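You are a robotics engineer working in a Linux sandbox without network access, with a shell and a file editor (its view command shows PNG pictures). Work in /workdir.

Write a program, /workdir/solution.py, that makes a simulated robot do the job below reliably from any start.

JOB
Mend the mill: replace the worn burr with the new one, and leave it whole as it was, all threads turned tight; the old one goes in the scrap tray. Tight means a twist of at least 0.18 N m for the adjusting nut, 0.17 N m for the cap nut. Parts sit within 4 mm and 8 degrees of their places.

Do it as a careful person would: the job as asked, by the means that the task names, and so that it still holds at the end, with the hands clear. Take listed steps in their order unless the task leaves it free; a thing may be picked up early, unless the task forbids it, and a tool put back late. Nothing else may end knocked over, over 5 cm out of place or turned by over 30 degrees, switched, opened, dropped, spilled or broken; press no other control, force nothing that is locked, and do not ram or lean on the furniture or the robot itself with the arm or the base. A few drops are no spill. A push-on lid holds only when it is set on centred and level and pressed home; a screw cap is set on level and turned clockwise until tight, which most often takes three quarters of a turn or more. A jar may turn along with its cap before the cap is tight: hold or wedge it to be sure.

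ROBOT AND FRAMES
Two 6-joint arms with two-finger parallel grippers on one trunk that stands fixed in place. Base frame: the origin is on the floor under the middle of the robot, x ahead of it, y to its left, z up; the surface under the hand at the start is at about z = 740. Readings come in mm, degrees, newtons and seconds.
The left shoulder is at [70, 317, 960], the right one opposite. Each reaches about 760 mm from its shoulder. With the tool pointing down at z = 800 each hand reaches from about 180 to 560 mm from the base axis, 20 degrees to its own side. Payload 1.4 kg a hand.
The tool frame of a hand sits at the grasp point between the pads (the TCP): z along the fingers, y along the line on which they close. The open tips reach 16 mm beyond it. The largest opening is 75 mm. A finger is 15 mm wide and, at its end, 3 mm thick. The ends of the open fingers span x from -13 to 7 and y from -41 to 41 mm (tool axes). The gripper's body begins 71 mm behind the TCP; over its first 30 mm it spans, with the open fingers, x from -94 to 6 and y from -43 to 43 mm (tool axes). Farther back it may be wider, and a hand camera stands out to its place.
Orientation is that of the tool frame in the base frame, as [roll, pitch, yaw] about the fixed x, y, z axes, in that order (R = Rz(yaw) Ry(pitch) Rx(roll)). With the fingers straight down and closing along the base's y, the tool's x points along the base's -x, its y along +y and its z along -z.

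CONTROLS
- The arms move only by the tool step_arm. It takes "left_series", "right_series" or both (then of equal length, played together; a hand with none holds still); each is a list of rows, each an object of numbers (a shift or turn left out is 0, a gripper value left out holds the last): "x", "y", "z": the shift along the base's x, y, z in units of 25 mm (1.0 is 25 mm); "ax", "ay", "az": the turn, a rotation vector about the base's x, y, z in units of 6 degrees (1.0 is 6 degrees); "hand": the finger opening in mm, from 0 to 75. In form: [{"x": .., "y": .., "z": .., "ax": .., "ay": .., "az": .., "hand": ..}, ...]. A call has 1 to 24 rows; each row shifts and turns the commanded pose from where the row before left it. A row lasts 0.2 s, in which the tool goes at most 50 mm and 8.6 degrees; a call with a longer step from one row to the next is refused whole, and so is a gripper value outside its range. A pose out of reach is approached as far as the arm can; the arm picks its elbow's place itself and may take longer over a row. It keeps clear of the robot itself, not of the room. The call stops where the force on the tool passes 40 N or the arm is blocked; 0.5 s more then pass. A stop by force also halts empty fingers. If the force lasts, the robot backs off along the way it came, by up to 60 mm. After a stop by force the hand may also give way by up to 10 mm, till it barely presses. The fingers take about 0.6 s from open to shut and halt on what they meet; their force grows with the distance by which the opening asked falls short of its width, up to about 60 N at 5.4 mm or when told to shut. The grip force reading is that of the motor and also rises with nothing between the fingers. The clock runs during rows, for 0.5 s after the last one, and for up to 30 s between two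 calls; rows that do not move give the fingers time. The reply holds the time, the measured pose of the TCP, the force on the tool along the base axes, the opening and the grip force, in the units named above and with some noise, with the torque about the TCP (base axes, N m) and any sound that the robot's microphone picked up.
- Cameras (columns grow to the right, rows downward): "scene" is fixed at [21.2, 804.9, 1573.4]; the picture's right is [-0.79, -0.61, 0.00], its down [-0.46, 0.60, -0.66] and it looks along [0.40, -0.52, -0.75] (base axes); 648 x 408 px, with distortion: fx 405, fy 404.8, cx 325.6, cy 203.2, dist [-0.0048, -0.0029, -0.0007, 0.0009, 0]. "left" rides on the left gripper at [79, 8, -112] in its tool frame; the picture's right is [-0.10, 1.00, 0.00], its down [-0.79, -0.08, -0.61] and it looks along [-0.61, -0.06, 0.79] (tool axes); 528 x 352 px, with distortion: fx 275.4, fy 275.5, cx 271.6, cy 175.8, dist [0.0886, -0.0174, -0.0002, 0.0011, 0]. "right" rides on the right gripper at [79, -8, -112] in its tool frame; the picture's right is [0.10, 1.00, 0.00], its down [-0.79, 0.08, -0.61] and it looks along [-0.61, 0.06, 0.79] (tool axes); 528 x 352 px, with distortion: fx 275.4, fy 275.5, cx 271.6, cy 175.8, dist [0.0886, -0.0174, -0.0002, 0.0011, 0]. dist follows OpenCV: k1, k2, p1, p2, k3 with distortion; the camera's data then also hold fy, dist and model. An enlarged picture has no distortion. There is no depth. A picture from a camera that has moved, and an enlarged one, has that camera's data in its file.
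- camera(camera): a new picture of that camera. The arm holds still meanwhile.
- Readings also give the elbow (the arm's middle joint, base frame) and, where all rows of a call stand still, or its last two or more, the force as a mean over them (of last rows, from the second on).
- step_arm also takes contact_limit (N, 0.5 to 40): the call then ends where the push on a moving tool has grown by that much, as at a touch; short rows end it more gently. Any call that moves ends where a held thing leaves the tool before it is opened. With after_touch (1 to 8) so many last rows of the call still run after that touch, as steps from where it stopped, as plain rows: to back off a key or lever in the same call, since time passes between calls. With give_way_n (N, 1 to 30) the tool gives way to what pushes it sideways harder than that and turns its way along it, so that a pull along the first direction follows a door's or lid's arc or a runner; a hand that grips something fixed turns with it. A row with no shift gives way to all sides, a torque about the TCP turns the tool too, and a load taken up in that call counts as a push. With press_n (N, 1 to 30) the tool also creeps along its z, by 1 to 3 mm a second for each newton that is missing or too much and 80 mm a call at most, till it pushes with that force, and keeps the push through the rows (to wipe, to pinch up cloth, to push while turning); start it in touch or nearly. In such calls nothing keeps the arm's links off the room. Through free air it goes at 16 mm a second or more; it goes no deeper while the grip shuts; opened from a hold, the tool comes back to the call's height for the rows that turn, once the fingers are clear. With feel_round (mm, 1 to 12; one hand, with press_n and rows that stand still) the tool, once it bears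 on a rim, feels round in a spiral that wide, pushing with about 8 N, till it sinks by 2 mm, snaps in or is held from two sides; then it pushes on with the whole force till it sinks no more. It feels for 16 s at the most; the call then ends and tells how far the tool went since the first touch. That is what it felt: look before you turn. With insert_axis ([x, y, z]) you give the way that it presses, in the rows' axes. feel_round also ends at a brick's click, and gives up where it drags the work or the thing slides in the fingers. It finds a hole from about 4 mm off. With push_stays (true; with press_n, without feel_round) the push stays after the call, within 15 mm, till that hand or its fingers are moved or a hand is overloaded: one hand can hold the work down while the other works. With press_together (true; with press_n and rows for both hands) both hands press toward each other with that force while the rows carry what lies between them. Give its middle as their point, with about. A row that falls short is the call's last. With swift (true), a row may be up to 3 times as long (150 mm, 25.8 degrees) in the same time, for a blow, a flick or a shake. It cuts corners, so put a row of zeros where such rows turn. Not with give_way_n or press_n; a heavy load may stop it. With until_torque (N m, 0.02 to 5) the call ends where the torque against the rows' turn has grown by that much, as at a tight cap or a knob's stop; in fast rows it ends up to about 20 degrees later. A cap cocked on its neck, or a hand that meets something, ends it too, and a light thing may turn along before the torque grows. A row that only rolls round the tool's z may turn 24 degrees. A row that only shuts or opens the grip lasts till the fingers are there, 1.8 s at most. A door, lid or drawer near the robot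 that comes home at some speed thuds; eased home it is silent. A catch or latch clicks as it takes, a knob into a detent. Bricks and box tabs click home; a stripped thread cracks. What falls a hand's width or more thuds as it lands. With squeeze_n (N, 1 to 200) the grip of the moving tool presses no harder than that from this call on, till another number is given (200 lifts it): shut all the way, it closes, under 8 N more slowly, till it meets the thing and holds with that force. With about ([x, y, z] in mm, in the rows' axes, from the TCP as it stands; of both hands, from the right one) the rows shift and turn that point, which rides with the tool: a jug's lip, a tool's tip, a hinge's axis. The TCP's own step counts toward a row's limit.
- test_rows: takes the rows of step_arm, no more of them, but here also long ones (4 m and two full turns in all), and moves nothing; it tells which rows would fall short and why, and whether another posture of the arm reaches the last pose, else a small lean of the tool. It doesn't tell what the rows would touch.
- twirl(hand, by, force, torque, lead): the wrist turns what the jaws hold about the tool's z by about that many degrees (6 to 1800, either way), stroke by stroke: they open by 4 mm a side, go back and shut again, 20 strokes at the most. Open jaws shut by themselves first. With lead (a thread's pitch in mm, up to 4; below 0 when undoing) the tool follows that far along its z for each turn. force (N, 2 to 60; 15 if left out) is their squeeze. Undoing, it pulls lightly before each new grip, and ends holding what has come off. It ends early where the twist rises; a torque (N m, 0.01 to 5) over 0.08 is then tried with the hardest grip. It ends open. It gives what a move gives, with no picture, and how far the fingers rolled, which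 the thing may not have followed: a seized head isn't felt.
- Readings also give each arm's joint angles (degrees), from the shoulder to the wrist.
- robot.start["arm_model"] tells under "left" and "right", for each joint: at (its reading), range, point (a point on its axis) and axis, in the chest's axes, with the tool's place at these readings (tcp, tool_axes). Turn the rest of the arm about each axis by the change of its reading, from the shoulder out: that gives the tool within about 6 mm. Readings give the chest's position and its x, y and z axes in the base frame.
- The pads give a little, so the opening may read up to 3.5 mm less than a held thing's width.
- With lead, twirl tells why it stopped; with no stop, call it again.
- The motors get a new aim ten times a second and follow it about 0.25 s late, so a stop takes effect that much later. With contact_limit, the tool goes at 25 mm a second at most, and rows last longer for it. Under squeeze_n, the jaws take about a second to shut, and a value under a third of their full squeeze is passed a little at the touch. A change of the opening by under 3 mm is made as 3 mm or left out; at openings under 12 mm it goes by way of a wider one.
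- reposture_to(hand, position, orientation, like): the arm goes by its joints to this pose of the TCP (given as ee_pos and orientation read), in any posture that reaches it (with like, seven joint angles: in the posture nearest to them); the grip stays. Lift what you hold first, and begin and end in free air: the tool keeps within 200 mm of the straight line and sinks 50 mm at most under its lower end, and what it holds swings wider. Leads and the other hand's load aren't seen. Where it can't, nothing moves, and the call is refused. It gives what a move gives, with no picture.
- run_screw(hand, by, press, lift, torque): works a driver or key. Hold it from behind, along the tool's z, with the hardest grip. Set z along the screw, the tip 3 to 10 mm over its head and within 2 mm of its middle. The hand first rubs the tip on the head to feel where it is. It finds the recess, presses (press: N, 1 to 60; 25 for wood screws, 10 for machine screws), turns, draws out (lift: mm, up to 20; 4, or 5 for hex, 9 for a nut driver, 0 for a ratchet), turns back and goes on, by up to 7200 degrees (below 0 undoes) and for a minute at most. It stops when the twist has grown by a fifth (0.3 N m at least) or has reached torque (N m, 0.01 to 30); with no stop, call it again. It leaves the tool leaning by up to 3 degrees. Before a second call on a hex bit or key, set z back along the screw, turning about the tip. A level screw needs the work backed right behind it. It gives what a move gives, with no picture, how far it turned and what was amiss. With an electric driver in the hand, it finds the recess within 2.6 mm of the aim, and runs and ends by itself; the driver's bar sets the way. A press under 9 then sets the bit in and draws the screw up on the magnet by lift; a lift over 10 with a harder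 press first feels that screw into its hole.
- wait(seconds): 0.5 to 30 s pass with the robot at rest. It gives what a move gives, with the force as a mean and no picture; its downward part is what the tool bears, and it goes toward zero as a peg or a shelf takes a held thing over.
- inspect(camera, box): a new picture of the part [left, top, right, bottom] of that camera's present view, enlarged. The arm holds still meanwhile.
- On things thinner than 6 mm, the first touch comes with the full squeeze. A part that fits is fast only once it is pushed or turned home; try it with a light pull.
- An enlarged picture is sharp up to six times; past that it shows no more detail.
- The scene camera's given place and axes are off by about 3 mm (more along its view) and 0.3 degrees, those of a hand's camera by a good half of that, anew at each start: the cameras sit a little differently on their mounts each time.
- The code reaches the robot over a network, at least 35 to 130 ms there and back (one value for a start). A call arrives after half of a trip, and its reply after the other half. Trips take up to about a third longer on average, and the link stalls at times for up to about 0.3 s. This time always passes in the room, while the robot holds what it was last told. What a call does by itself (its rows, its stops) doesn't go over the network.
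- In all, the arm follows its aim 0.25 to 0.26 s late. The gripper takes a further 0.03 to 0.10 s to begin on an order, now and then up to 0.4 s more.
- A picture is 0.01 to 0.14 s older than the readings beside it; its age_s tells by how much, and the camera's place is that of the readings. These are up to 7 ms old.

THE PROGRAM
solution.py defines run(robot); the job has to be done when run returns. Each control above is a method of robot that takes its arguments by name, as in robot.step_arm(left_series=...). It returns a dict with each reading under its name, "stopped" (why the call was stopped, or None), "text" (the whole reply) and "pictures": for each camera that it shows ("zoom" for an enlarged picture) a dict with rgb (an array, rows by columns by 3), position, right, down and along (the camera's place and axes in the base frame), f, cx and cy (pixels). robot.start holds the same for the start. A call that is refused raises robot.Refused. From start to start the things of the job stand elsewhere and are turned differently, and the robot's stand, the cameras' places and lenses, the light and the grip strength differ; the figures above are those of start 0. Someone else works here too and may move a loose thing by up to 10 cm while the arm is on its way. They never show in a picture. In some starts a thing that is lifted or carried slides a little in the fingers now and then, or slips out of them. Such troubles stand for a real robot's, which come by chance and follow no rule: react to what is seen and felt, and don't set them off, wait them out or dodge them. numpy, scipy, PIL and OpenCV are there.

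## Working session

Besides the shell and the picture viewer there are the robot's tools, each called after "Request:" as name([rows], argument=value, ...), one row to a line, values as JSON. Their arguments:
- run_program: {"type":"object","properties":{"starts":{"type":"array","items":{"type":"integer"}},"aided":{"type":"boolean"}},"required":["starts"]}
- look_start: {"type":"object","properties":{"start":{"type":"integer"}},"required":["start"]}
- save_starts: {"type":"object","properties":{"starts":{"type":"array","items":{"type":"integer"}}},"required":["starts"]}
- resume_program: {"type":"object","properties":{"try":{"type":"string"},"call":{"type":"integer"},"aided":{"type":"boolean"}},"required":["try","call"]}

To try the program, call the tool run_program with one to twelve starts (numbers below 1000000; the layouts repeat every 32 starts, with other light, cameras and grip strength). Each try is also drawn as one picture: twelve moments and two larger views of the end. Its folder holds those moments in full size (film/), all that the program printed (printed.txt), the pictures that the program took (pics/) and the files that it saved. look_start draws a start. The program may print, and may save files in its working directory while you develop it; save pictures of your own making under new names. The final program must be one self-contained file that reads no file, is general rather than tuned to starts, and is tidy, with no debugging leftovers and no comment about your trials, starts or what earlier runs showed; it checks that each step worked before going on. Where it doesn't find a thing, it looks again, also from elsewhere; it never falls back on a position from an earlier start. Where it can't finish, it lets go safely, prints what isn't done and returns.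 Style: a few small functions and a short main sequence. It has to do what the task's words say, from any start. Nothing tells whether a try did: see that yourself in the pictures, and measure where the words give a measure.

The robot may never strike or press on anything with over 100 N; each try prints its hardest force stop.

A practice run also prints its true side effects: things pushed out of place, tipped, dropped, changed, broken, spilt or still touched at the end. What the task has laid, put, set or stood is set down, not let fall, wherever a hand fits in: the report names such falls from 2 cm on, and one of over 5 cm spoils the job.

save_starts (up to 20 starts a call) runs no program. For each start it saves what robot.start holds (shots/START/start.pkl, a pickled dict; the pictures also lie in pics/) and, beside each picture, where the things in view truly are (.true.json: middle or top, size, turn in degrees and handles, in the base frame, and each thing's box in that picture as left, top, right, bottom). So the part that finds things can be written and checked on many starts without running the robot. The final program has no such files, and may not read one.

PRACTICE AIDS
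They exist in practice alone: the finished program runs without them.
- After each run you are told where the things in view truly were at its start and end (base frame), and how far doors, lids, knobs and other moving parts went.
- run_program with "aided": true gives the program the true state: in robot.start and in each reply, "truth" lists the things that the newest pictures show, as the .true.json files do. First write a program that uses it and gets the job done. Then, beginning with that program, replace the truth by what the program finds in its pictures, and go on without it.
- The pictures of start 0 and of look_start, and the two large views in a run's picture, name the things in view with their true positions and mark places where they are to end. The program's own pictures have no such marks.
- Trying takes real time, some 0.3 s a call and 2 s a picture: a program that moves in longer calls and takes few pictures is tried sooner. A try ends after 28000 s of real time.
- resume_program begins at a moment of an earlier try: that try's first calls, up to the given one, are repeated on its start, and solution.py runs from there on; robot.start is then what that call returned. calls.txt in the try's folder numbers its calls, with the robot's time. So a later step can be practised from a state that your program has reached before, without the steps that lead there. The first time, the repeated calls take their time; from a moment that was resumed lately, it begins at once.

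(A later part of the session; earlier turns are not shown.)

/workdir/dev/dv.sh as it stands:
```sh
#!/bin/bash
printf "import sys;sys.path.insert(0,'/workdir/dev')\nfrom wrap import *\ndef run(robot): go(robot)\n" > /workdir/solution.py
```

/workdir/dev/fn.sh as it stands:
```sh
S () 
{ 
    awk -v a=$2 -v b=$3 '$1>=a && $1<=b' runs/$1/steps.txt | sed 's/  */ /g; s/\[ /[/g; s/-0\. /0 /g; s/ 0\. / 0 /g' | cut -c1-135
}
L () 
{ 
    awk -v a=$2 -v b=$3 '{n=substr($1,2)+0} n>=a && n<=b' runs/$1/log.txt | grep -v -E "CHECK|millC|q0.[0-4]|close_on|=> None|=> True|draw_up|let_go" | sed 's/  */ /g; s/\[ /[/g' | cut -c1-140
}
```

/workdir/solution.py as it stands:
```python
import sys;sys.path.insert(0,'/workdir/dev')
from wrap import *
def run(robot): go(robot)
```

```bash
cd /workdir; dev/dv.sh; for r in runs/03[0156]_*; do [ -f $r/log.txt ] && awk -v r=${r#runs/} '/STOP/{print r, p2, "|", p1} !/see |=>|SOUND/{p2=p1;p1=$0}' $r/log.txt | sed 's/  */ /g; s/\[ /[/g' | cut -c1-170; done
```

```text
030_start0 #579 t785 slide spacer [408. 324. 740.]y1t0 -5 -25 | #587 t793 let_go spacer {}
030_start0 #980 t1287 close_on adjusting nut 30 | #981 t1288 twist adjusting nut -100 0 until_torque=0.15
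030_start0 #1307 t1726 close_on cap nut 30 | #1308 t1728 twist cap nut -100 0 until_torque=0.15
030_start11 #899 t1259 close_on adjusting nut 30 | #900 t1261 twist adjusting nut -100 0 until_torque=0.15
030_start11 #1278 t1759 close_on cap nut 30 | #1279 t1760 twist cap nut -100 0 until_torque=0.15
030_start12 #1494 t1984 close_on cap nut 30 | #1495 t1986 twist cap nut -100 0 until_torque=0.15
030_start14 #1038 t1459 close_on adjusting nut 30 | #1039 t1461 twist adjusting nut -100 0 until_torque=0.15
030_start14 #1327 t1893 close_on cap nut 30 | #1328 t1894 twist cap nut -100 0 until_torque=0.15
030_start17 #230 t343 slide cap nut [536.4 116.4 899. ]y29t0 10 13.00 | #233 t346 set_down cap nut [424. 164. 740.]y-20t0
030_start20 #884 t1226 close_on adjusting nut 30 | #885 t1227 twist adjusting nut -100 0 until_torque=0.15
030_start20 #1250 t1717 close_on cap nut 30 | #1251 t1718 twist cap nut -100 0 until_torque=0.15
030_start3 #1008 t1419 close_on adjusting nut 30 | #1009 t1421 twist adjusting nut -100 0 until_torque=0.15
030_start3 #1294 t1844 close_on cap nut 30 | #1295 t1845 twist cap nut -100 0 until_torque=0.15
030_start9 #886 t1292 close_on adjusting nut 30 | #887 t1293 twist adjusting nut -100 0 until_torque=0.15
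030_start9 #1250 t1810 close_on cap nut 30 | #1251 t1811 twist cap nut -100 0 until_torque=0.15
031_start0 #300 t415 slide cover [543.5 313. 850.1]y-1t0 10 61.85 | #307 t423 set_down cover [376. 500. 740.]y30t0
031_start11 #889 t1267 close_on adjusting nut 30 | #890 t1269 twist adjusting nut -100 0 until_torque=0.15
031_start11 #1199 t1691 close_on cap nut 30 | #1200 t1692 twist cap nut -100 0 until_torque=0.15
031_start12 #960 t1381 close_on adjusting nut 30 | #961 t1382 twist adjusting nut -100 0 until_torque=0.15
031_start12 #1339 t1869 close_on cap nut 30 | #1340 t1870 twist cap nut -100 0 until_torque=0.15
031_start17 #316 t443 slide cover [535.6 119.4 850.1]y-21t0 6 10 | #319 t447 slide cover [535.6 119.4 850.1]y-21t0 10 61.90
031_start17 #993 t1380 close_on adjusting nut 30 | #994 t1381 twist adjusting nut -100 0 until_torque=0.15
031_start17 #1328 t1821 close_on cap nut 30 | #1329 t1822 twist cap nut -100 0 until_torque=0.15
031_start22 #970 t1362 close_on adjusting nut 30 | #971 t1363 twist adjusting nut -100 0 until_torque=0.15
031_start22 #1270 t1763 close_on cap nut 30 | #1271 t1764 twist cap nut -100 0 until_torque=0.15
031_start27 #1050 t1462 close_on adjusting nut 30 | #1051 t1464 twist adjusting nut -100 0 until_torque=0.15
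031_start27 #1369 t1891 close_on cap nut 30 | #1370 t1893 twist cap nut -100 0 until_torque=0.15
031_start3 #1022 t1450 close_on adjusting nut 30 | #1023 t1452 twist adjusting nut -100 0 until_torque=0.15
031_start3 #1115 t1552 draw_up crank | #1117 t1554 put_on crank [464.7 92.1 881. ]y-87t0
031_start3 #1221 t1700 draw_up cap nut | #1223 t1702 put_on cap nut [464.7 92.1 893. ]y-24t0
031_start3 #1297 t1794 close_on fallen cap nut 30 | #1298 t1796 draw_up fallen cap nut
031_start3 #1720 t2395 close_on cap nut 30 | #1721 t2396 twist cap nut -100 0 until_torque=0.15
035_start65 #945 t1307 close_on adjusting nut 30 | #946 t1309 twist adjusting nut -100 0 until_torque=0.15
035_start65 #1289 t1774 close_on cap nut 30 | #1290 t1776 twist cap nut -100 0 until_torque=0.15
035_start69 #1060 t1314 close_on adjusting nut 30 | #1061 t1315 draw_up adjusting nut
035_start69 #1777 t2179 close_on adjusting nut 30 | #1778 t2180 twist adjusting nut -100 0 until_torque=0.15
035_start69 #2158 t2679 close_on cap nut 30 | #2159 t2681 twist cap nut -100 0 until_torque=0.15
035_start70 #966 t1411 close_on adjusting nut 30 | #967 t1412 twist adjusting nut -100 0 until_torque=0.15
035_start70 #1276 t1872 close_on cap nut 30 | #1277 t1873 twist cap nut -100 0 until_torque=0.15
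035_start71 #1087 t1540 close_on adjusting nut 30 | #1088 t1541 twist adjusting nut -100 0 until_torque=0.15
035_start71 #1372 t1964 close_on cap nut 30 | #1373 t1965 twist cap nut -100 0 until_torque=0.15
035_start72 #591 t839 draw_up worn burr | #591 t839 slide worn burr [425.1 37.7 819.3]y-36t0 6 10
035_start72 #979 t1363 close_on adjusting nut 30 | #980 t1364 twist adjusting nut -100 0 until_torque=0.15
035_start72 #1295 t1806 close_on cap nut 30 | #1296 t1807 twist cap nut -100 0 until_torque=0.15
035_start74 #811 t1200 close_on adjusting nut 30 | #812 t1202 twist adjusting nut -100 0 until_torque=0.15
035_start74 #1117 t1638 close_on cap nut 30 | #1118 t1639 twist cap nut -100 0 until_torque=0.15
035_start77 #957 t1351 close_on adjusting nut 30 | #958 t1353 twist adjusting nut -100 0 until_torque=0.15
035_start77 #1275 t1812 close_on cap nut 30 | #1276 t1813 twist cap nut -100 0 until_torque=0.15
035_start79 #885 t1254 close_on adjusting nut 30 | #886 t1256 twist adjusting nut -100 0 until_torque=0.15
035_start82 #827 t1185 close_on adjusting nut 30 | #828 t1186 twist adjusting nut -100 0 until_torque=0.15
035_start82 #1112 t1596 close_on cap nut 30 | #1113 t1597 twist cap nut -100 0 until_torque=0.15
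035_start83 #964 t1340 close_on adjusting nut 30 | #965 t1341 twist adjusting nut -100 0 until_torque=0.15
035_start83 #1251 t1771 close_on cap nut 30 | #1252 t1772 twist cap nut -100 0 until_torque=0.15
035_start85 #936 t1310 close_on adjusting nut 30 | #937 t1311 twist adjusting nut -100 0 until_torque=0.15
035_start85 #1239 t1744 close_on cap nut 30 | #1240 t1745 twist cap nut -100 0 until_torque=0.15
035_start87 #329 t473 slide cover [477.2 197.3 850.1]y-16t0 10 61.90 | #336 t481 set_down cover [408. 452. 740.]y23t0
035_start87 #1016 t1460 close_on adjusting nut 30 | #1017 t1461 twist adjusting nut -100 0 until_torque=0.15
035_start87 #1326 t1912 close_on cap nut 30 | #1327 t1914 twist cap nut -100 0 until_torque=0.15
036_start114 #925 t1342 close_on adjusting nut 30 | #926 t1344 twist adjusting nut -100 0 until_torque=0.15
036_start114 #1211 t1767 close_on cap nut 30 | #1212 t1768 twist cap nut -100 0 until_torque=0.15
036_start69 #952 t1300 close_on adjusting nut 30 | #953 t1301 twist adjusting nut -100 0 until_torque=0.15
036_start69 #1275 t1740 close_on cap nut 30 | #1276 t1741 twist cap nut -100 0 until_torque=0.15
036_start71 #961 t1366 close_on adjusting nut 30 | #962 t1368 twist adjusting nut -100 0 until_torque=0.15
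036_start71 #1251 t1793 close_on cap nut 30 | #1252 t1794 twist cap nut -100 0 until_torque=0.15
036_start73 #1237 t1723 close_on cap nut 30 | #1238 t1724 twist cap nut -100 0 until_torque=0.15
036_start84 #1052 t1487 close_on cap nut 30 | #1053 t1489 draw_up cap nut
036_start88 #991 t1343 close_on adjusting nut 30 | #992 t1344 twist adjusting nut -100 0 until_torque=0.15
036_start88 #1327 t1785 close_on cap nut 30 | #1328 t1787 twist cap nut -100 0 until_torque=0.15
036_start89 #1321 t1840 close_on cap nut 30 | #1322 t1842 twist cap nut -100 0 until_torque=0.15
036_start90 #854 t1243 close_on adjusting nut 30 | #855 t1244 twist adjusting nut -100 0 until_torque=0.15
036_start90 #1163 t1683 close_on cap nut 30 | #1164 t1684 twist cap nut -100 0 until_torque=0.15
036_start92 #909 t1299 close_on adjusting nut 30 | #910 t1300 twist adjusting nut -100 0 until_torque=0.15
036_start92 #1226 t1751 close_on cap nut 30 | #1227 t1752 twist cap nut -100 0 until_torque=0.15
036_start93 #1042 t1412 close_on adjusting nut 30 | #1043 t1414 twist adjusting nut -100 0 until_torque=0.15
036_start94 #986 t1362 close_on adjusting nut 30 | #987 t1364 twist adjusting nut -100 0 until_torque=0.15
036_start94 #1322 t1819 close_on cap nut 30 | #1323 t1820 twist cap nut -100 0 until_torque=0.15
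036_start95 #871 t1251 close_on adjusting nut 30 | #872 t1252 twist adjusting nut -100 0 until_torque=0.15
036_start95 #1184 t1689 close_on cap nut 30 | #1185 t1690 twist cap nut -100 0 until_torque=0.15
```

Request:
run_program(starts=[84,93,94,100,101,102,103,104,105,106,107,108], aided=true)

```text
start 84: the program ran to its end; ended at 1843 s after 1302 calls; force stops 0; side effects: none; picture: runs/037_start84/film.png
truly, at the start (base frame, mm): coffee mill middle [394.0, -79.0, 822.0], turned -136.0 degrees; grounds drawer middle [383.0, -67.0, 772.0], turned -136.0 degrees; burr middle [467.0, -195.0, 753.0], turned -112.0 degrees; copper hopper cover middle [394.0, -79.0, 865.0], turned -136.0 degrees; crank handle middle [362.0, -110.0, 901.0], turned -136.0 degrees; cap nut middle [394.0, -79.0, 903.0], turned -136.0 degrees; scrap top [262.0, -303.0, 744.0], turned -63.0 degrees; scrap tray middle [262.0, -303.0, 751.0], turned -63.0 degrees; leaflet middle [644.0, -315.0, 873.0], turned -126.0 degrees
truly, at the end (base frame, mm): coffee mill middle [394.0, -79.0, 822.0], turned -136.0 degrees; grounds drawer middle [383.0, -67.0, 772.0], turned -136.0 degrees; copper hopper cover middle [394.0, -78.0, 865.0], turned -133.0 degrees; crank handle middle [362.0, -109.0, 901.0], turned -137.0 degrees; cap nut middle [394.0, -79.0, 903.0], turned 57.0 degrees; worn burr middle [262.0, -303.0, 757.0], turned -169.0 degrees; scrap top [263.0, -303.0, 744.0], turned -62.0 degrees; scrap tray middle [263.0, -303.0, 751.0], turned -62.0 degrees

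start 93: the program ran to its end; ended at 1986 s after 1546 calls; force stops 0; side effects: none; picture: runs/037_start93/film.png
truly, at the start (base frame, mm): coffee mill middle [511.0, 136.0, 822.0], turned -40.0 degrees; grounds drawer middle [501.0, 124.0, 772.0], turned -40.0 degrees; burr middle [327.0, 125.0, 753.0], turned 156.0 degrees; copper hopper cover middle [511.0, 136.0, 865.0], turned -40.0 degrees; crank handle middle [546.0, 108.0, 901.0], turned -40.0 degrees; cap nut middle [511.0, 136.0, 903.0], turned -40.0 degrees; scrap top [490.0, -160.0, 744.0], turned -90.0 degrees; scrap tray middle [490.0, -160.0, 751.0], turned -90.0 degrees; leaflet middle [785.0, 108.0, 873.0], turned -88.0 degrees
truly, at the end (base frame, mm): coffee mill middle [511.0, 136.0, 822.0], turned -40.0 degrees; grounds drawer middle [501.0, 124.0, 772.0], turned -40.0 degrees; copper hopper cover middle [512.0, 137.0, 865.0], turned -64.0 degrees; crank handle middle [545.0, 107.0, 901.0], turned -41.0 degrees; cap nut middle [511.0, 136.0, 903.0], turned -104.0 degrees; worn burr middle [491.0, -165.0, 757.0], turned -98.0 degrees; scrap top [490.0, -160.0, 744.0], turned -90.0 degrees

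start 94: the program ran to its end; ended at 1964 s after 1477 calls; force stops 0; side effects: none; picture: runs/037_start94/film.png
truly, at the start (base frame, mm): coffee mill middle [462.0, 80.0, 822.0], turned -53.0 degrees; burr middle [393.0, -59.0, 753.0], turned 60.0 degrees; copper hopper cover middle [462.0, 80.0, 865.0], turned -53.0 degrees; crank handle middle [488.0, 45.0, 901.0], turned -53.0 degrees; cap nut middle [462.0, 80.0, 903.0], turned -53.0 degrees; scrap top [490.0, -160.0, 744.0], turned -90.0 degrees; scrap tray middle [490.0, -160.0, 751.0], turned -90.0 degrees; leaflet middle [761.0, 136.0, 873.0], turned -82.0 degrees
truly, at the end (base frame, mm): coffee mill middle [462.0, 81.0, 822.0], turned -53.0 degrees; grounds drawer middle [449.0, 71.0, 772.0], turned -53.0 degrees; grinding ring middle [461.0, 81.0, 824.0], turned -53.0 degrees; burr middle [462.0, 81.0, 831.0], turned 78.0 degrees; spacer sleeve middle [461.0, 81.0, 848.0], turned -61.0 degrees; copper hopper cover middle [461.0, 81.0, 865.0], turned -53.0 degrees; crank handle middle [487.0, 44.0, 901.0], turned -55.0 degrees; adjusting nut middle [462.0, 81.0, 858.0], turned 61.0 degrees; cap nut middle [462.0, 81.0, 903.0], turned -114.0 degrees; worn burr middle [496.0, -162.0, 757.0], turned -70.0 degrees; scrap top [490.0, -160.0, 744.0], turned -90.0 degrees
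Another go: the scrap tray is not where it was.
Another go: the adjusting nut is not where it should be.

start 100: the program ran to its end; ended at 1741 s after 1289 calls; force stops 0; side effects: none; picture: runs/037_start100/film.png
truly, at the start (base frame, mm): coffee mill middle [496.0, 192.0, 822.0], turned -80.0 degrees; grounds drawer middle [481.0, 189.0, 772.0], turned -80.0 degrees; burr middle [515.0, 19.0, 753.0], turned -91.0 degrees; copper hopper cover middle [496.0, 192.0, 865.0], turned -80.0 degrees; crank handle middle [504.0, 149.0, 901.0], turned -80.0 degrees; cap nut middle [496.0, 192.0, 903.0], turned -80.0 degrees; scrap top [491.0, -97.0, 744.0], turned -30.0 degrees; scrap tray middle [491.0, -97.0, 751.0], turned -30.0 degrees
truly, at the end (base frame, mm): coffee mill middle [496.0, 192.0, 822.0], turned -80.0 degrees; grounds drawer middle [481.0, 190.0, 772.0], turned -80.0 degrees; copper hopper cover middle [497.0, 192.0, 865.0], turned -80.0 degrees; crank handle middle [503.0, 148.0, 901.0], turned -82.0 degrees; cap nut middle [496.0, 192.0, 903.0], turned 11.0 degrees; worn burr middle [489.0, -92.0, 757.0], turned -109.0 degrees; scrap top [491.0, -97.0, 744.0], turned -30.0 degrees

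start 101: the program ran to its end; ended at 1912 s after 1354 calls; force stops 0; side effects: none; picture: runs/037_start101/film.png
truly, at the start (base frame, mm): coffee mill middle [515.0, 297.0, 822.0], turned -160.0 degrees; grounds drawer middle [509.0, 312.0, 772.0], turned -160.0 degrees; burr middle [571.0, 128.0, 753.0], turned -144.0 degrees; copper hopper cover middle [515.0, 297.0, 865.0], turned -160.0 degrees; crank handle middle [473.0, 282.0, 901.0], turned -160.0 degrees; cap nut middle [515.0, 297.0, 903.0], turned -160.0 degrees; scrap top [452.0, -3.0, 744.0], turned -132.0 degrees; scrap tray middle [452.0, -3.0, 751.0], turned -132.0 degrees
truly, at the end (base frame, mm): coffee mill middle [515.0, 297.0, 822.0], turned -160.0 degrees; grounds drawer middle [509.0, 312.0, 772.0], turned -160.0 degrees; copper hopper cover middle [515.0, 298.0, 865.0], turned -158.0 degrees; crank handle middle [473.0, 282.0, 901.0], turned -161.0 degrees; cap nut middle [515.0, 297.0, 903.0], turned -123.0 degrees; worn burr middle [452.0, 1.0, 757.0], turned 161.0 degrees; scrap top [452.0, -3.0, 744.0], turned -132.0 degrees
Another go: the cover is not where it should be.

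start 102: the program ran to its end; ended at 1789 s after 1260 calls; force stops 0; side effects: none; picture: runs/037_start102/film.png
truly, at the start (base frame, mm): coffee mill middle [413.0, 55.0, 822.0], turned -107.0 degrees; grounds drawer middle [397.0, 60.0, 772.0], turned -107.0 degrees; burr middle [539.0, 143.0, 753.0], turned 55.0 degrees; copper hopper cover middle [413.0, 55.0, 865.0], turned -107.0 degrees; crank handle middle [400.0, 13.0, 901.0], turned -107.0 degrees; cap nut middle [413.0, 55.0, 903.0], turned -107.0 degrees; scrap top [528.0, -135.0, 744.0], turned -81.0 degrees; scrap tray middle [528.0, -135.0, 751.0], turned -81.0 degrees
truly, at the end (base frame, mm): coffee mill middle [413.0, 55.0, 822.0], turned -107.0 degrees; grounds drawer middle [397.0, 60.0, 772.0], turned -107.0 degrees; copper hopper cover middle [413.0, 55.0, 865.0], turned -134.0 degrees; crank handle middle [401.0, 12.0, 901.0], turned -106.0 degrees; cap nut middle [413.0, 55.0, 903.0], turned -3.0 degrees; worn burr middle [533.0, -139.0, 757.0], turned -174.0 degrees; scrap top [529.0, -135.0, 744.0], turned -81.0 degrees

start 103: the program ran to its end; ended at 1904 s after 1406 calls; force stops 0; side effects: none; picture: runs/037_start103/film.png
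truly, at the start (base frame, mm): coffee mill middle [369.0, 86.0, 822.0], turned -86.0 degrees; grounds drawer middle [353.0, 85.0, 772.0], turned -86.0 degrees; burr middle [519.0, 156.0, 753.0], turned 35.0 degrees; copper hopper cover middle [369.0, 86.0, 865.0], turned -86.0 degrees; crank handle middle [373.0, 41.0, 901.0], turned -86.0 degrees; cap nut middle [369.0, 86.0, 903.0], turned -86.0 degrees; scrap top [489.0, -146.0, 744.0], turned -90.0 degrees; scrap tray middle [489.0, -146.0, 751.0], turned -90.0 degrees; leaflet middle [723.0, 64.0, 873.0], turned -104.0 degrees
truly, at the end (base frame, mm): coffee mill middle [362.0, 82.0, 822.0], turned -47.0 degrees; grounds drawer middle [348.0, 68.0, 772.0], turned -49.0 degrees; copper hopper cover middle [362.0, 82.0, 865.0], turned -82.0 degrees; crank handle middle [391.0, 48.0, 901.0], turned -49.0 degrees; cap nut middle [362.0, 82.0, 903.0], turned 9.0 degrees; worn burr middle [477.0, -133.0, 757.0], turned -92.0 degrees; scrap top [490.0, -146.0, 744.0], turned -91.0 degrees
Another go: stopped in row 4 (left hand): the held thing left the tool; the commanded pose is now the measured one.
Another go: the mill is not where it was.
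Another go: stopped in row 4 (left hand): the held thing left the tool; the commanded pose is now the measured one.

start 104: the program ran to its end; ended at 2650 s after 2087 calls; force stops 0; side effects: none; picture: runs/037_start104/film.png
truly, at the start (base frame, mm): coffee mill middle [418.0, 47.0, 822.0], turned -84.0 degrees; grounds drawer middle [402.0, 46.0, 772.0], turned -84.0 degrees; burr middle [455.0, -77.0, 753.0], turned -49.0 degrees; copper hopper cover middle [418.0, 48.0, 865.0], turned -84.0 degrees; crank handle middle [423.0, 3.0, 901.0], turned -84.0 degrees; cap nut middle [418.0, 47.0, 903.0], turned -84.0 degrees; scrap top [490.0, -210.0, 744.0], turned -90.0 degrees; scrap tray middle [490.0, -210.0, 751.0], turned -90.0 degrees; leaflet middle [716.0, 95.0, 873.0], turned -100.0 degrees
truly, at the end (base frame, mm): coffee mill middle [418.0, 47.0, 822.0], turned -84.0 degrees; grounds drawer middle [402.0, 46.0, 772.0], turned -84.0 degrees; copper hopper cover middle [418.0, 48.0, 865.0], turned -82.0 degrees; crank handle middle [422.0, 1.0, 896.0], turned -85.0 degrees; cap nut middle [261.0, 25.0, 750.0], turned -67.0 degrees; worn burr middle [478.0, -219.0, 757.0], turned 175.0 degrees; scrap top [492.0, -210.0, 744.0], turned -90.0 degrees
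Another go: the spacer is not where it should be.
Another go: stopped in row 7 (left hand): the held thing left the tool; the commanded pose is now the measured one.
Another go: stopped in row 7 (left hand): the held thing left the tool; the commanded pose is now the measured one.
Stopped: the cap nut resists all goes. Not done: fit the cap nut, lock the cap nut

start 105: the program ran to its end; ended at 1825 s after 1263 calls; force stops 0; side effects: none; picture: runs/037_start105/film.png
truly, at the start (base frame, mm): coffee mill middle [340.0, -66.0, 822.0], turned -114.0 degrees; grounds drawer middle [325.0, -59.0, 772.0], turned -114.0 degrees; burr middle [454.0, -131.0, 753.0], turned 11.0 degrees; copper hopper cover middle [340.0, -66.0, 865.0], turned -114.0 degrees; crank handle middle [321.0, -106.0, 901.0], turned -114.0 degrees; cap nut middle [340.0, -66.0, 903.0], turned -114.0 degrees; scrap top [233.0, -389.0, 744.0], turned -135.0 degrees; scrap tray middle [233.0, -389.0, 751.0], turned -135.0 degrees; leaflet middle [667.0, -253.0, 873.0], turned -127.0 degrees
truly, at the end (base frame, mm): coffee mill middle [340.0, -66.0, 822.0], turned -114.0 degrees; grounds drawer middle [325.0, -59.0, 772.0], turned -114.0 degrees; copper hopper cover middle [340.0, -65.0, 865.0], turned -115.0 degrees; crank handle middle [321.0, -106.0, 901.0], turned -115.0 degrees; cap nut middle [340.0, -66.0, 903.0], turned -18.0 degrees; worn burr middle [236.0, -383.0, 757.0], turned 156.0 degrees; scrap top [233.0, -389.0, 744.0], turned -135.0 degrees; scrap tray middle [233.0, -389.0, 751.0], turned -135.0 degrees

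start 106: the program ran to its end; ended at 1844 s after 1298 calls; force stops 0; side effects: none; picture: runs/037_start106/film.png
truly, at the start (base frame, mm): coffee mill middle [363.0, 167.0, 822.0], turned -71.0 degrees; grounds drawer middle [348.0, 162.0, 772.0], turned -71.0 degrees; burr middle [486.0, 218.0, 753.0], turned 178.0 degrees; copper hopper cover middle [363.0, 167.0, 865.0], turned -71.0 degrees; crank handle middle [378.0, 125.0, 901.0], turned -71.0 degrees; cap nut middle [363.0, 167.0, 903.0], turned -71.0 degrees; leaflet middle [684.0, 150.0, 873.0], turned -92.0 degrees; scrap tray middle [361.0, 1.0, 751.0], turned 2.0 degrees
truly, at the end (base frame, mm): coffee mill middle [363.0, 167.0, 822.0], turned -71.0 degrees; grounds drawer middle [348.0, 162.0, 772.0], turned -71.0 degrees; burr middle [363.0, 168.0, 831.0], turned -175.0 degrees; copper hopper cover middle [364.0, 167.0, 865.0], turned -93.0 degrees; crank handle middle [377.0, 125.0, 901.0], turned -73.0 degrees; cap nut middle [363.0, 167.0, 903.0], turned 32.0 degrees; worn burr middle [360.0, 3.0, 757.0], turned -92.0 degrees; scrap top [362.0, 0.0, 744.0], turned 2.0 degrees
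Another go: stopped in row 2 (left hand): the held thing left the tool; the commanded pose is now the measured one.

start 107: the program ran to its end; ended at 1680 s after 1230 calls; force stops 0; side effects: none; picture: runs/037_start107/film.png
truly, at the start (base frame, mm): coffee mill middle [410.0, 240.0, 822.0], turned -81.0 degrees; grounds drawer middle [395.0, 237.0, 772.0], turned -81.0 degrees; burr middle [259.0, -79.0, 753.0], turned -16.0 degrees; copper hopper cover middle [410.0, 240.0, 865.0], turned -81.0 degrees; crank handle middle [418.0, 196.0, 901.0], turned -81.0 degrees; cap nut middle [410.0, 240.0, 903.0], turned -81.0 degrees; scrap top [447.0, -19.0, 744.0], turned -20.0 degrees; scrap tray middle [447.0, -19.0, 751.0], turned -20.0 degrees; leaflet middle [657.0, 169.0, 873.0], turned -88.0 degrees
truly, at the end (base frame, mm): coffee mill middle [410.0, 240.0, 822.0], turned -80.0 degrees; grounds drawer middle [395.0, 237.0, 772.0], turned -80.0 degrees; copper hopper cover middle [411.0, 240.0, 865.0], turned -83.0 degrees; crank handle middle [418.0, 196.0, 901.0], turned -81.0 degrees; cap nut middle [410.0, 240.0, 903.0], turned 16.0 degrees; worn burr middle [443.0, -12.0, 757.0], turned -113.0 degrees; scrap top [447.0, -19.0, 744.0], turned -20.0 degrees

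start 108: the program ran to its end; ended at 1958 s after 1461 calls; force stops 0; side effects: none; picture: runs/037_start108/film.png
truly, at the start (base frame, mm): coffee mill middle [487.0, 140.0, 822.0], turned -169.0 degrees; grounds drawer middle [484.0, 156.0, 772.0], turned -169.0 degrees; burr middle [620.0, 86.0, 753.0], turned -86.0 degrees; copper hopper cover middle [487.0, 140.0, 865.0], turned -169.0 degrees; crank handle middle [443.0, 132.0, 901.0], turned -169.0 degrees; cap nut middle [487.0, 140.0, 903.0], turned -169.0 degrees; scrap tray middle [590.0, -110.0, 751.0], turned -90.0 degrees; leaflet middle [838.0, 229.0, 873.0], turned -77.0 degrees
truly, at the end (base frame, mm): coffee mill middle [487.0, 140.0, 822.0], turned -169.0 degrees; grounds drawer middle [484.0, 156.0, 772.0], turned -169.0 degrees; copper hopper cover middle [487.0, 141.0, 865.0], turned -169.0 degrees; crank handle middle [443.0, 135.0, 901.0], turned -172.0 degrees; cap nut middle [487.0, 140.0, 903.0], turned -71.0 degrees; worn burr middle [590.0, -116.0, 757.0], turned 136.0 degrees; scrap top [590.0, -110.0, 744.0], turned -90.0 degrees
Another go: the crank is not where it should be.
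```

```bash
cd /workdir; grep -n "CHECKPOINT" runs/037_start103/log.txt | cut -c1-70; grep -B14 -A26 -m1 "held thing left" runs/037_start103/log.txt | sed 's/  */ /g; s/\[ /[/g' | cut -c1-130
```

```text
31:#75 t75  CHECKPOINT 75 examine crank
36:#80 t79  CHECKPOINT 80 remove cap nut
159:#260 t365  CHECKPOINT 260 remove crank
195:#320 t430  CHECKPOINT 320 remove cover
221:#358 t470  CHECKPOINT 358 remove adjusting nut
333:#501 t724  CHECKPOINT 501 recover adjusting nut
365:#544 t774  CHECKPOINT 544 remove spacer
374:#551 t785  CHECKPOINT 551 recover spacer
419:#621 t867  CHECKPOINT 621 scrap worn burr
467:#711 t967  CHECKPOINT 713 fit new burr
491:#768 t1025  CHECKPOINT 770 fit spacer
515:#817 t1070  CHECKPOINT 819 fit adjusting nut
631:#991 t1367  CHECKPOINT 993 tighten adjusting nut
645:#1016 t1392  CHECKPOINT 1018 fit cover
660:#1028 t1408  CHECKPOINT 1030 recover cover
692:#1085 t1463  CHECKPOINT 1087 fit crank
716:#1128 t1503  CHECKPOINT 1130 point crank
722:#1133 t1507  CHECKPOINT 1135 fit cap nut
838:#1308 t1807  CHECKPOINT 1310 lock cap nut
#486 t694 twist adjusting nut 100
#487 t698 => False F [-0.4 0.5 1.2] [-0.14 -0.04 -0.15] w 30.4
#489 t702 close_on adjusting nut 35
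#490 t704 => None F [-1.3 1.1 -0.2] [-0.02 -0.08 0.01] w 30.4
#490 t704 twist adjusting nut 100
#491 t707 => False F [-1. 2.5 2.9] [-0.06 0.07 -0.11] w 30.4
#494 t712 close_on adjusting nut 35
#495 t714 => None F [0.2 0.5 -0.2] [0.01 0.03 -0.02] w 30.9
#495 t714 twist adjusting nut 100
#496 t717 => False F [-2. 2.4 -0.1] [-0.09 -0.02 -0.05] w 30.9
#496 t717 draw_up adjusting nut
#496 t717 slide adjusting nut [383.6 74.8 862. ]y16t0 6 10
#499 t720 => (12.93, 0) F [-0.8 0.9 -1.4] [-0.04 0. 0. ] w 30.9
#499 t720 slide adjusting nut [383.6 74.8 862. ]y16t0 10 50.00
 STOP stopped in row 4 (left hand): the held thing left the tool; the commanded pose is now the measured one
#501 t724 CHECKPOINT 501 recover adjusting nut
#501 t724 recover adjusting nut
#501 t724 empty_hand adjusting nut
#508 t731 see millC q0.66 [1.2 0.4 0.3 -0.1 -0.1 0.2] n 402
#508 t731 carry adjusting nut None
#508 t731 plan adjusting nut None
#508 t731 => (left, [-4.6 0. 17.4]y180t20, [383.6 74.8 862. ]y-14t0, [376. 484. 740.]y34t0, None)
#508 t731 take adjusting nut [383.6 74.8 862. ]y-14t0 [-4.6 0. 17.4]y180t20
#512 t736 see millC q0.86 [-0.5 -0.4 0.2 -0. -0. -0. ] n 220
#515 t738 see millC q0.80 [-0. 0.3 -0.1 -0. 0.1 0.1] n 302
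#516 t738 see nut q0.85 [-0. 0. -0. 0. -0.2 -0. ] n 199
#516 t738 unscrew adjusting nut -14.22 [-4.6 0. 17.4]y180t20
#518 t742 close_on adjusting nut 200
#519 t743 => None F [-0.7 0.8 1.2] [0.06 -0.03 0.03] w 30.2
#519 t743 twist adjusting nut 100
#520 t747 => False F [-5.5 5.7 0.9] [-0.13 -0.1 -0.27] w 30.4
#520 t747 draw_up adjusting nut
#520 t747 slide adjusting nut [383.6 74.8 862. ]y34t0 6 10
#523 t751 => (14.53, 0) F [2.4 -2.2 -0.6] [0.02 -0.04 0.05] w 30.4
#523 t751 slide adjusting nut [383.6 74.8 862. ]y34t0 10 50.00
#527 t756 => (53.54, 0) F [-0.6 0.1 -2.4] [-0.01 -0.07 0.02] w 30.4
#529 t757 see nut q0.37 [0.3 -0.3 0.1 1. 1.1 0. ] n 179
#529 t757 see nut q0.96 [-6. 2.9 -1.1 0.2 -0.1 -0. ] n 196
#529 t757 => True
#529 t757 set_down adjusting nut [376. 484. 740.]y34t0
#533 t763 see nut q0.84 [-0.1 0.3 0.1 -0. -0.4 -0. ] n 192
```

```bash
cd /workdir; awk '/CHECKPOINT.*fit cap/{p=1} p' runs/037_start104/log.txt | grep -E "CHECK|STOP|SOUND|tip_up|=> \(|take|see cap.? q0.[6-9]|see cap.? q1" | sed 's/  */ /g; s/\[ /[/g' | cut -c1-130 | head -70
```

```text
#1127 t1557 CHECKPOINT 1144 fit cap nut
#1127 t1557 => (left, [-3.6 0. 20.8]y180t15, [424.4 213.2 739.1]y-15t1, [423.6 45. 893. ]y-37t0, mill)
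#1127 t1557 take cap nut [424.4 213.2 739.1]y-15t1 [-3.6 0. 20.8]y180t15
#1131 t1565 see cap q0.79 [1.4 0.9 -0.6 -0. 0.1 0. ] n 243
#1136 t1569 see cap q0.87 [-0.5 -1.1 0.2 0. -0.1 -0. ] n 335
 STOP stopped in row 7 (left hand): the held thing left the tool; the commanded pose is now the measured one
#1140 t1576 CHECKPOINT 1157 recover cap nut
#1162 t1601 see cap2 q0.75 [0.7 -0.2 -1.3 0.2 0.4 -0.1] n 165
#1173 t1613 see cap q0.62 [-0.2 0.1 0.4 0.4 0.5 -0.1] n 196
#1173 t1613 see cap2 q0.92 [0.2 -0.1 -0.2 0.5 0.7 -0.1] n 157
#1177 t1619 tip_up cap nut
#1177 t1619 => (left, [5.6 0. 24.1]y180t30, [402.4 194.3 740. ]y11t0, [-8.4 0. 22.1]y180t42)
#1177 t1619 take fallen cap nut [402.4 194.3 740. ]y11t0 [5.6 0. 24.1]y180t30
#1181 t1625 see cap2 q0.78 [-0. 0. -0. 0.1 0. -0. ] n 114
#1191 t1634 see cap2 q0.77 [-0.2 -2.2 0.7 0.2 0. 0. ] n 181
#1201 t1644 see cap2 q0.75 [-0.5 0.8 -1.2 0.2 0.8 0. ] n 151
#1201 t1644 see cap2 q0.76 [-0.4 0.6 -1.3 -1.9 -9.7 0. ] n 158
#1216 t1662 => (-2.68, 11.71) F [-3.2 2.3 4.7] [-0.05 0.01 -0.06] w 22.9
#1240 t1686 see cap1 q0.77 [-3.5 -0.2 -1.2 -0. -0.5 -0.1] n 201
#1243 t1686 tip_up cap nut
#1243 t1686 => (left, [-4.4 0. 23.2]y180t19, [400.2 169.5 740. ]y-24t0, [-8.4 0. 20.6]y180t42)
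#1243 t1686 take fallen cap nut [400.2 169.5 740. ]y-24t0 [-4.4 0. 23.2]y180t19
#1247 t1699 see cap1 q0.72 [-0. 0. 0. 0. -0.1 0.2] n 203
#1250 t1702 see cap1 q0.85 [-0.1 0. 0.1 0. -0.3 0.2] n 272
#1256 t1708 see cap1 q0.78 [-0. -0. 0. 0. -0.1 -0. ] n 226
#1256 t1708 see cap1 q0.78 [0.6 0.9 0.2 0.1 -2.7 -0.8] n 225
#1271 t1726 => (0.86, 14.36) F [-5.8 2.3 7.4] [-0.14 -0.04 0.02] w 22.9
#1296 t1750 see cap1 q0.74 [-0. -0. 0.1 0. -0.3 -0.1] n 192
#1304 t1761 see cap1 q0.84 [-6.7 1.2 -1.2 -0.1 -0.7 -24.5] n 172
#1304 t1761 tip_up cap nut
#1304 t1761 => (left, [-4.4 0. 23.2]y180t19, [412.4 161.5 740. ]y-24t0, [-8.4 0. 20.6]y180t42)
#1304 t1761 take fallen cap nut [412.4 161.5 740. ]y-24t0 [-4.4 0. 23.2]y180t19
#1308 t1770 see cap1 q0.72 [3.9 2.3 -4.6 0. -0.2 1.2] n 206
#1311 t1772 see cap1 q0.80 [-0.1 0. 0.1 0. -0.2 -0. ] n 269
#1319 t1780 see cap1 q0.80 [-1.8 -0.1 2.3 -0. -2.3 -1.6] n 224
#1319 t1780 see cap1 q0.80 [-0. 0. 0. 0. -0. -0.] n 225
#1334 t1798 => (-0.18, 13.47) F [-3.6 1.6 6.4] [-0.04 0.06 -0.02] w 22.8
#1356 t1821 see cap2 q0.85 [0.3 -0.1 -0.5 0.3 0.6 0.2] n 162
#1356 t1821 tip_up cap nut
#1356 t1821 => (left, [5.6 0. 24.1]y180t30, [432.6 157.8 740. ]y27t0, [-8.4 0. 22.1]y180t42)
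#1356 t1821 take fallen cap nut [432.6 157.8 740. ]y27t0 [5.6 0. 24.1]y180t30
#1360 t1828 see cap2 q0.78 [-2.8 0.8 -13.5 0. -0. 0. ] n 112
#1372 t1839 see cap2 q0.80 [-0. 0. 0. 0.3 0. -0. ] n 180
#1382 t1848 see cap2 q0.74 [0. 0. -0. 0.3 -0.3 -0. ] n 152
#1382 t1848 see cap2 q0.76 [0. -0. -0. -0.2 -0.2 -0. ] n 176
#1397 t1867 => (-1.04, 13.08) F [-3.2 0.9 6.2] [-0.02 0.08 -0.03] w 22.8
#1424 t1890 see cap1 q0.76 [-2.3 1.8 -2.8 0. 0. -12.9] n 197
#1430 t1901 see cap1 q0.81 [-0. -0. 0. 0. -0.8 0.1] n 175
#1430 t1901 tip_up cap nut
#1430 t1901 => (left, [-4.4 0. 23.2]y180t19, [398.3 163.7 740. ]y-25t0, [-8.4 0. 20.6]y180t42)
#1430 t1901 take fallen cap nut [398.3 163.7 740. ]y-25t0 [-4.4 0. 23.2]y180t19
#1434 t1908 see cap1 q0.73 [0.1 -0. -0.2 0. -0. 0. ] n 199
#1440 t1914 see cap1 q0.82 [-0.1 0. 0.1 0. -0.3 0. ] n 271
#1445 t1920 see cap1 q0.77 [1. -0.2 -1.1 -0. -1.5 -1.1] n 202
#1445 t1920 see cap1 q0.74 [0.1 -0. -0.1 0. 0.1 -0. ] n 220
#1460 t1937 => (-0.41, 13.97) F [-2.5 0.7 5. ] [0. 0.02 -0.02] w 23.1
#1483 t1961 see cap1 q0.73 [-4.9 -1.8 -2.1 0.1 -0.4 14.9] n 193
#1493 t1973 see cap1 q0.72 [0.1 0. -0.1 0. -0.2 0.3] n 170
#1501 t1979 see cap1 q0.76 [-6.1 5.8 -3.3 -0. -0.2 -20.3] n 168
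#1508 t1988 see cap1 q0.73 [-0.3 -0.1 0.4 -0. -0.7 -0.2] n 203
#1518 t2004 see cap1 q0.80 [-4.1 -6. -0.1 0. -0.7 3.1] n 182
#1521 t2004 tip_up cap nut
#1521 t2004 => (left, [-3. 0. 23.6]y180t12, [413.7 164.2 740. ]y-21t0, [-8.4 0. 20.6]y180t42)
#1524 t2017 take fallen cap nut [413.7 164.2 740. ]y-21t0 [-3. 0. 23.6]y180t12
#1528 t2022 see cap1 q0.68 [1.3 -1.2 -4.4 -0. -0.2 -0.3] n 217
#1531 t2025 see cap1 q0.74 [-0.3 0. 0.4 0. -0.6 0.1] n 292
#1539 t2033 see cap1 q0.80 [-0.1 0. 0.1 0. -0.1 -0. ] n 230
#1539 t2033 see cap1 q0.81 [-0.3 0.5 1.3 -0. -2.1 0.4] n 230
#1554 t2051 => (-1.70, 13.39) F [-2.6 1.2 5. ] [-0.01 -0.04 -0.02] w 23.1
#1576 t2075 see cap2 q0.86 [0.1 -0.1 -0.3 0.6 0.7 0.2] n 162
```

```bash
cd /workdir; . dev/fn.sh; awk '{n=substr($1,2)+0} n>=544 && n<=590' runs/037_start103/log.txt | sed 's/  */ /g; s/\[ /[/g' | cut -c1-130; S 037_start103 516 523; grep -h "twist adjusting nut 100" -A1 runs/037_start103/log.txt | grep "=>" | sed 's/  */ /g; s/\[ /[/g' | head -30 | cut -c1-70
```

```text
#544 t774 see nut q0.97 [-0.2 0.2 -0.8 0.3 -0.1 0. ] n 206
#544 t774 => True
#544 t774 CHECKPOINT 544 remove spacer
#544 t774 carry spacer None
#544 t774 plan spacer None
#544 t774 => (left, [-3.6 0. 17.8]y180t15, [383.6 74.8 844. ]y-34t0, [312. -60. 740.]y-56t0, None)
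#544 t774 take spacer [383.6 74.8 844. ]y-34t0 [-3.6 0. 17.8]y180t15
#548 t780 see millC q0.56 [-6.3 -3.1 -0.5 0. 0.5 -0.8] n 272
#548 t780 see millC q0.56 [-6.3 -3.1 -0.5 0. 0.5 -0.8] n 272
#551 t785 see millC q0.56 [-7.1 -3. -0.2 0.1 0.5 -0.9] n 276
#551 t785 see millC q0.56 [-7.1 -3. -0.2 0.1 0.5 -0.9] n 276
#551 t785 CHECKPOINT 551 recover spacer
#551 t785 recover spacer
#551 t785 empty_hand spacer
#558 t793 see millC q0.48 [-6.2 -2.8 0.6 -0.1 0.1 -0.5] n 422
#558 t793 see millC q0.48 [-6.2 -2.8 0.6 -0.1 0.1 -0.5] n 422
#562 t799 see millC q0.53 [-7. -3.8 0.3 0. 0. -0.1] n 396
#562 t799 see millC q0.53 [-7. -3.8 0.3 0. 0. -0.1] n 396
#566 t804 see millC q0.50 [-6.4 -3.1 0. 0. 0.2 -0.5] n 399
#566 t804 see millC q0.50 [-6.4 -3.1 0. 0. 0.2 -0.5] n 399
#570 t810 see millC q0.45 [-7.3 -4.1 0.9 0.1 -0.1 -0.4] n 431
#570 t810 see millC q0.45 [-7.3 -4.1 0.9 0.1 -0.1 -0.4] n 431
#570 t810 search mill
#574 t815 see millC q0.44 [-7.4 -4.2 0.9 -0.1 0.1 -0.5] n 390
#574 t815 see millC q0.44 [-7.4 -4.2 0.9 -0.1 0.1 -0.5] n 390
#576 t815 see mill q0.56 [-14.3 -40. 0.5 -0.3 -0. -28.5] n 329
#577 t815 see mill q0.39 [10.1 -80. -2.8 0.3 1.8 -16.6] n 112
#581 t824 see millC q0.45 [-6.1 -1.5 -1.5 0.7 0.4 -0.4] n 412
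#581 t824 see millC q0.45 [-6.1 -1.5 -1.5 0.7 0.4 -0.4] n 412
#583 t824 see mill q0.84 [19.6 -41. -0.6 0.5 0.1 7.7] n 337
#583 t824 => True
#583 t824 carry spacer None
#583 t824 plan spacer None
#583 t824 => (left, [-4.6 0. 17.4]y180t20, [375.7 74.7 844. ]y-15t0, [472. 180. 740.]y-15t0, None)
#583 t824 take spacer [375.7 74.7 844. ]y-15t0 [-4.6 0. 17.4]y180t20
#587 t832 see millC q0.87 [-1.8 -3.4 0.3 -0.3 -0.1 -0.4] n 237
#590 t835 see millC q0.82 [-0.3 -0.5 -0.3 0.1 -0.1 -0. ] n 286
517 740 l 1 [0. 0 0. 0 0. 0.] -> [364.6 76.6 882.5] [-177.7 22.4 166.7] [1.2 -0.8 -0.1] [0.05 0.05 0.04] 42.6
518 742 l 8 [1.8 4.5 1.2 1.6 -2.1 -50. ] -> [366.2 80.8 882.8] [179.1 22.9 115.8] [-7. 2.7 -0.6] [-0.01 -0.11 0.05] 42.6
519 743 l 1 [0. 0 0. 0 0. 0.] -> [366.7 80.4 883.1] [179.1 23.1 115.6] [-0.7 0.8 1.2] [0.06 -0.03 0.03] 30.2
520 747 l 15 [-0.1 -7.4 -1. -3.5 4.5 100. ] -> [362.1 73.3 880.4] [-177.1 19.1 -144.5] [-5.5 5.7 0.9] [-0.13 -0.1 -0.27] 30.4
521 748 l 3 [0 0 6. 0 0 -0.] -> [362.9 72.1 883.7] [-177. 19. -143.7] [-1.6 0 -0.8] [-0.09 -0.03 -0.07] 30.4
522 749 l 3 [-0.1 0.1 6. 0.1 0 -0.8] -> [363.2 73.2 887.7] [-177.5 19.3 -144.1] [-0.5 0.3 -2.1] [-0.03 -0.05 0.04] 30.4
523 751 l 3 [-0.3 0.2 6.1 -0.4 -0.1 -0.5] -> [363.2 73.2 894.9] [-176.9 19.5 -144.4] [2.4 -2.2 -0.6] [0.02 -0.04 0.05] 30.4
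#371 t488 => False F [-3.1 3.2 -0.4] [-0.31 -0.08 -0.07] w 30.7
#377 t498 => False F [-2.9 3.8 0.3] [-0.13 0.02 -0.1 ] w 30.7
#382 t509 => False F [0.4 1.9 0.8] [-0.18 0.08 -0.13] w 30.4
#389 t520 => False F [3.1 -1. 0.5] [-0.36 -0.05 -0.08] w 30.9
#396 t532 => False F [-6. 5. -0.5] [-0.32 -0.13 -0.12] w 30.7
#403 t543 => False F [-3. 4. -0.6] [-0.26 0.01 -0.1 ] w 30.4
#408 t552 => False F [-3.3 2.4 0.6] [-0.1 0.04 -0.12] w 30.7
#413 t562 => False F [-1.9 2.9 -0.5] [-0.21 0.04 -0.09] w 30.7
#417 t572 => False F [-2.5 3.6 -0.3] [-0.03 0.14 -0.07] w 30.2
#427 t586 => False F [-3.5 4.5 -0.4] [-0.24 -0.07 -0.1 ] w 30.9
#433 t596 => False F [-2.8 4.3 -0.5] [-0.19 0. -0.12] w 30.9
#440 t607 => False F [-3.8 4.4 0.1] [-0.22 -0.12 -0.1 ] w 30.4
#446 t618 => False F [3.9 -1.2 1.3] [-0.25 0.04 -0.11] w 30.7
#451 t628 => False F [-2. 3.7 -0.6] [-0.13 -0.05 -0.08] w 30.9
#456 t638 => False F [-2.8 2.9 -0.5] [-0.09 -0.03 -0.13] w 30.2
#460 t647 => False F [-3.5 4.1 0.3] [-0.27 -0.02 -0.09] w 30.7
#464 t656 => False F [1.8 -0.8 0.2] [-0.25 -0.05 -0.11] w 30.9
#471 t667 => False F [-1.1 0.7 0.4] [-0.09 -0.07 -0.09] w 30.4
#476 t677 => False F [-3.2 2.1 0.8] [0.02 -0.09 -0.11] w 30.4
#481 t687 => False F [-5.2 4.7 -0.4] [-0.25 -0.16 -0.08] w 30.9
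#487 t698 => False F [-0.4 0.5 1.2] [-0.14 -0.04 -0.15] w 30.4
#491 t707 => False F [-1. 2.5 2.9] [-0.06 0.07 -0.11] w 30.4
#496 t717 => False F [-2. 2.4 -0.1] [-0.09 -0.02 -0.05] w 30.9
#520 t747 => False F [-5.5 5.7 0.9] [-0.13 -0.1 -0.27] w 30.4
```

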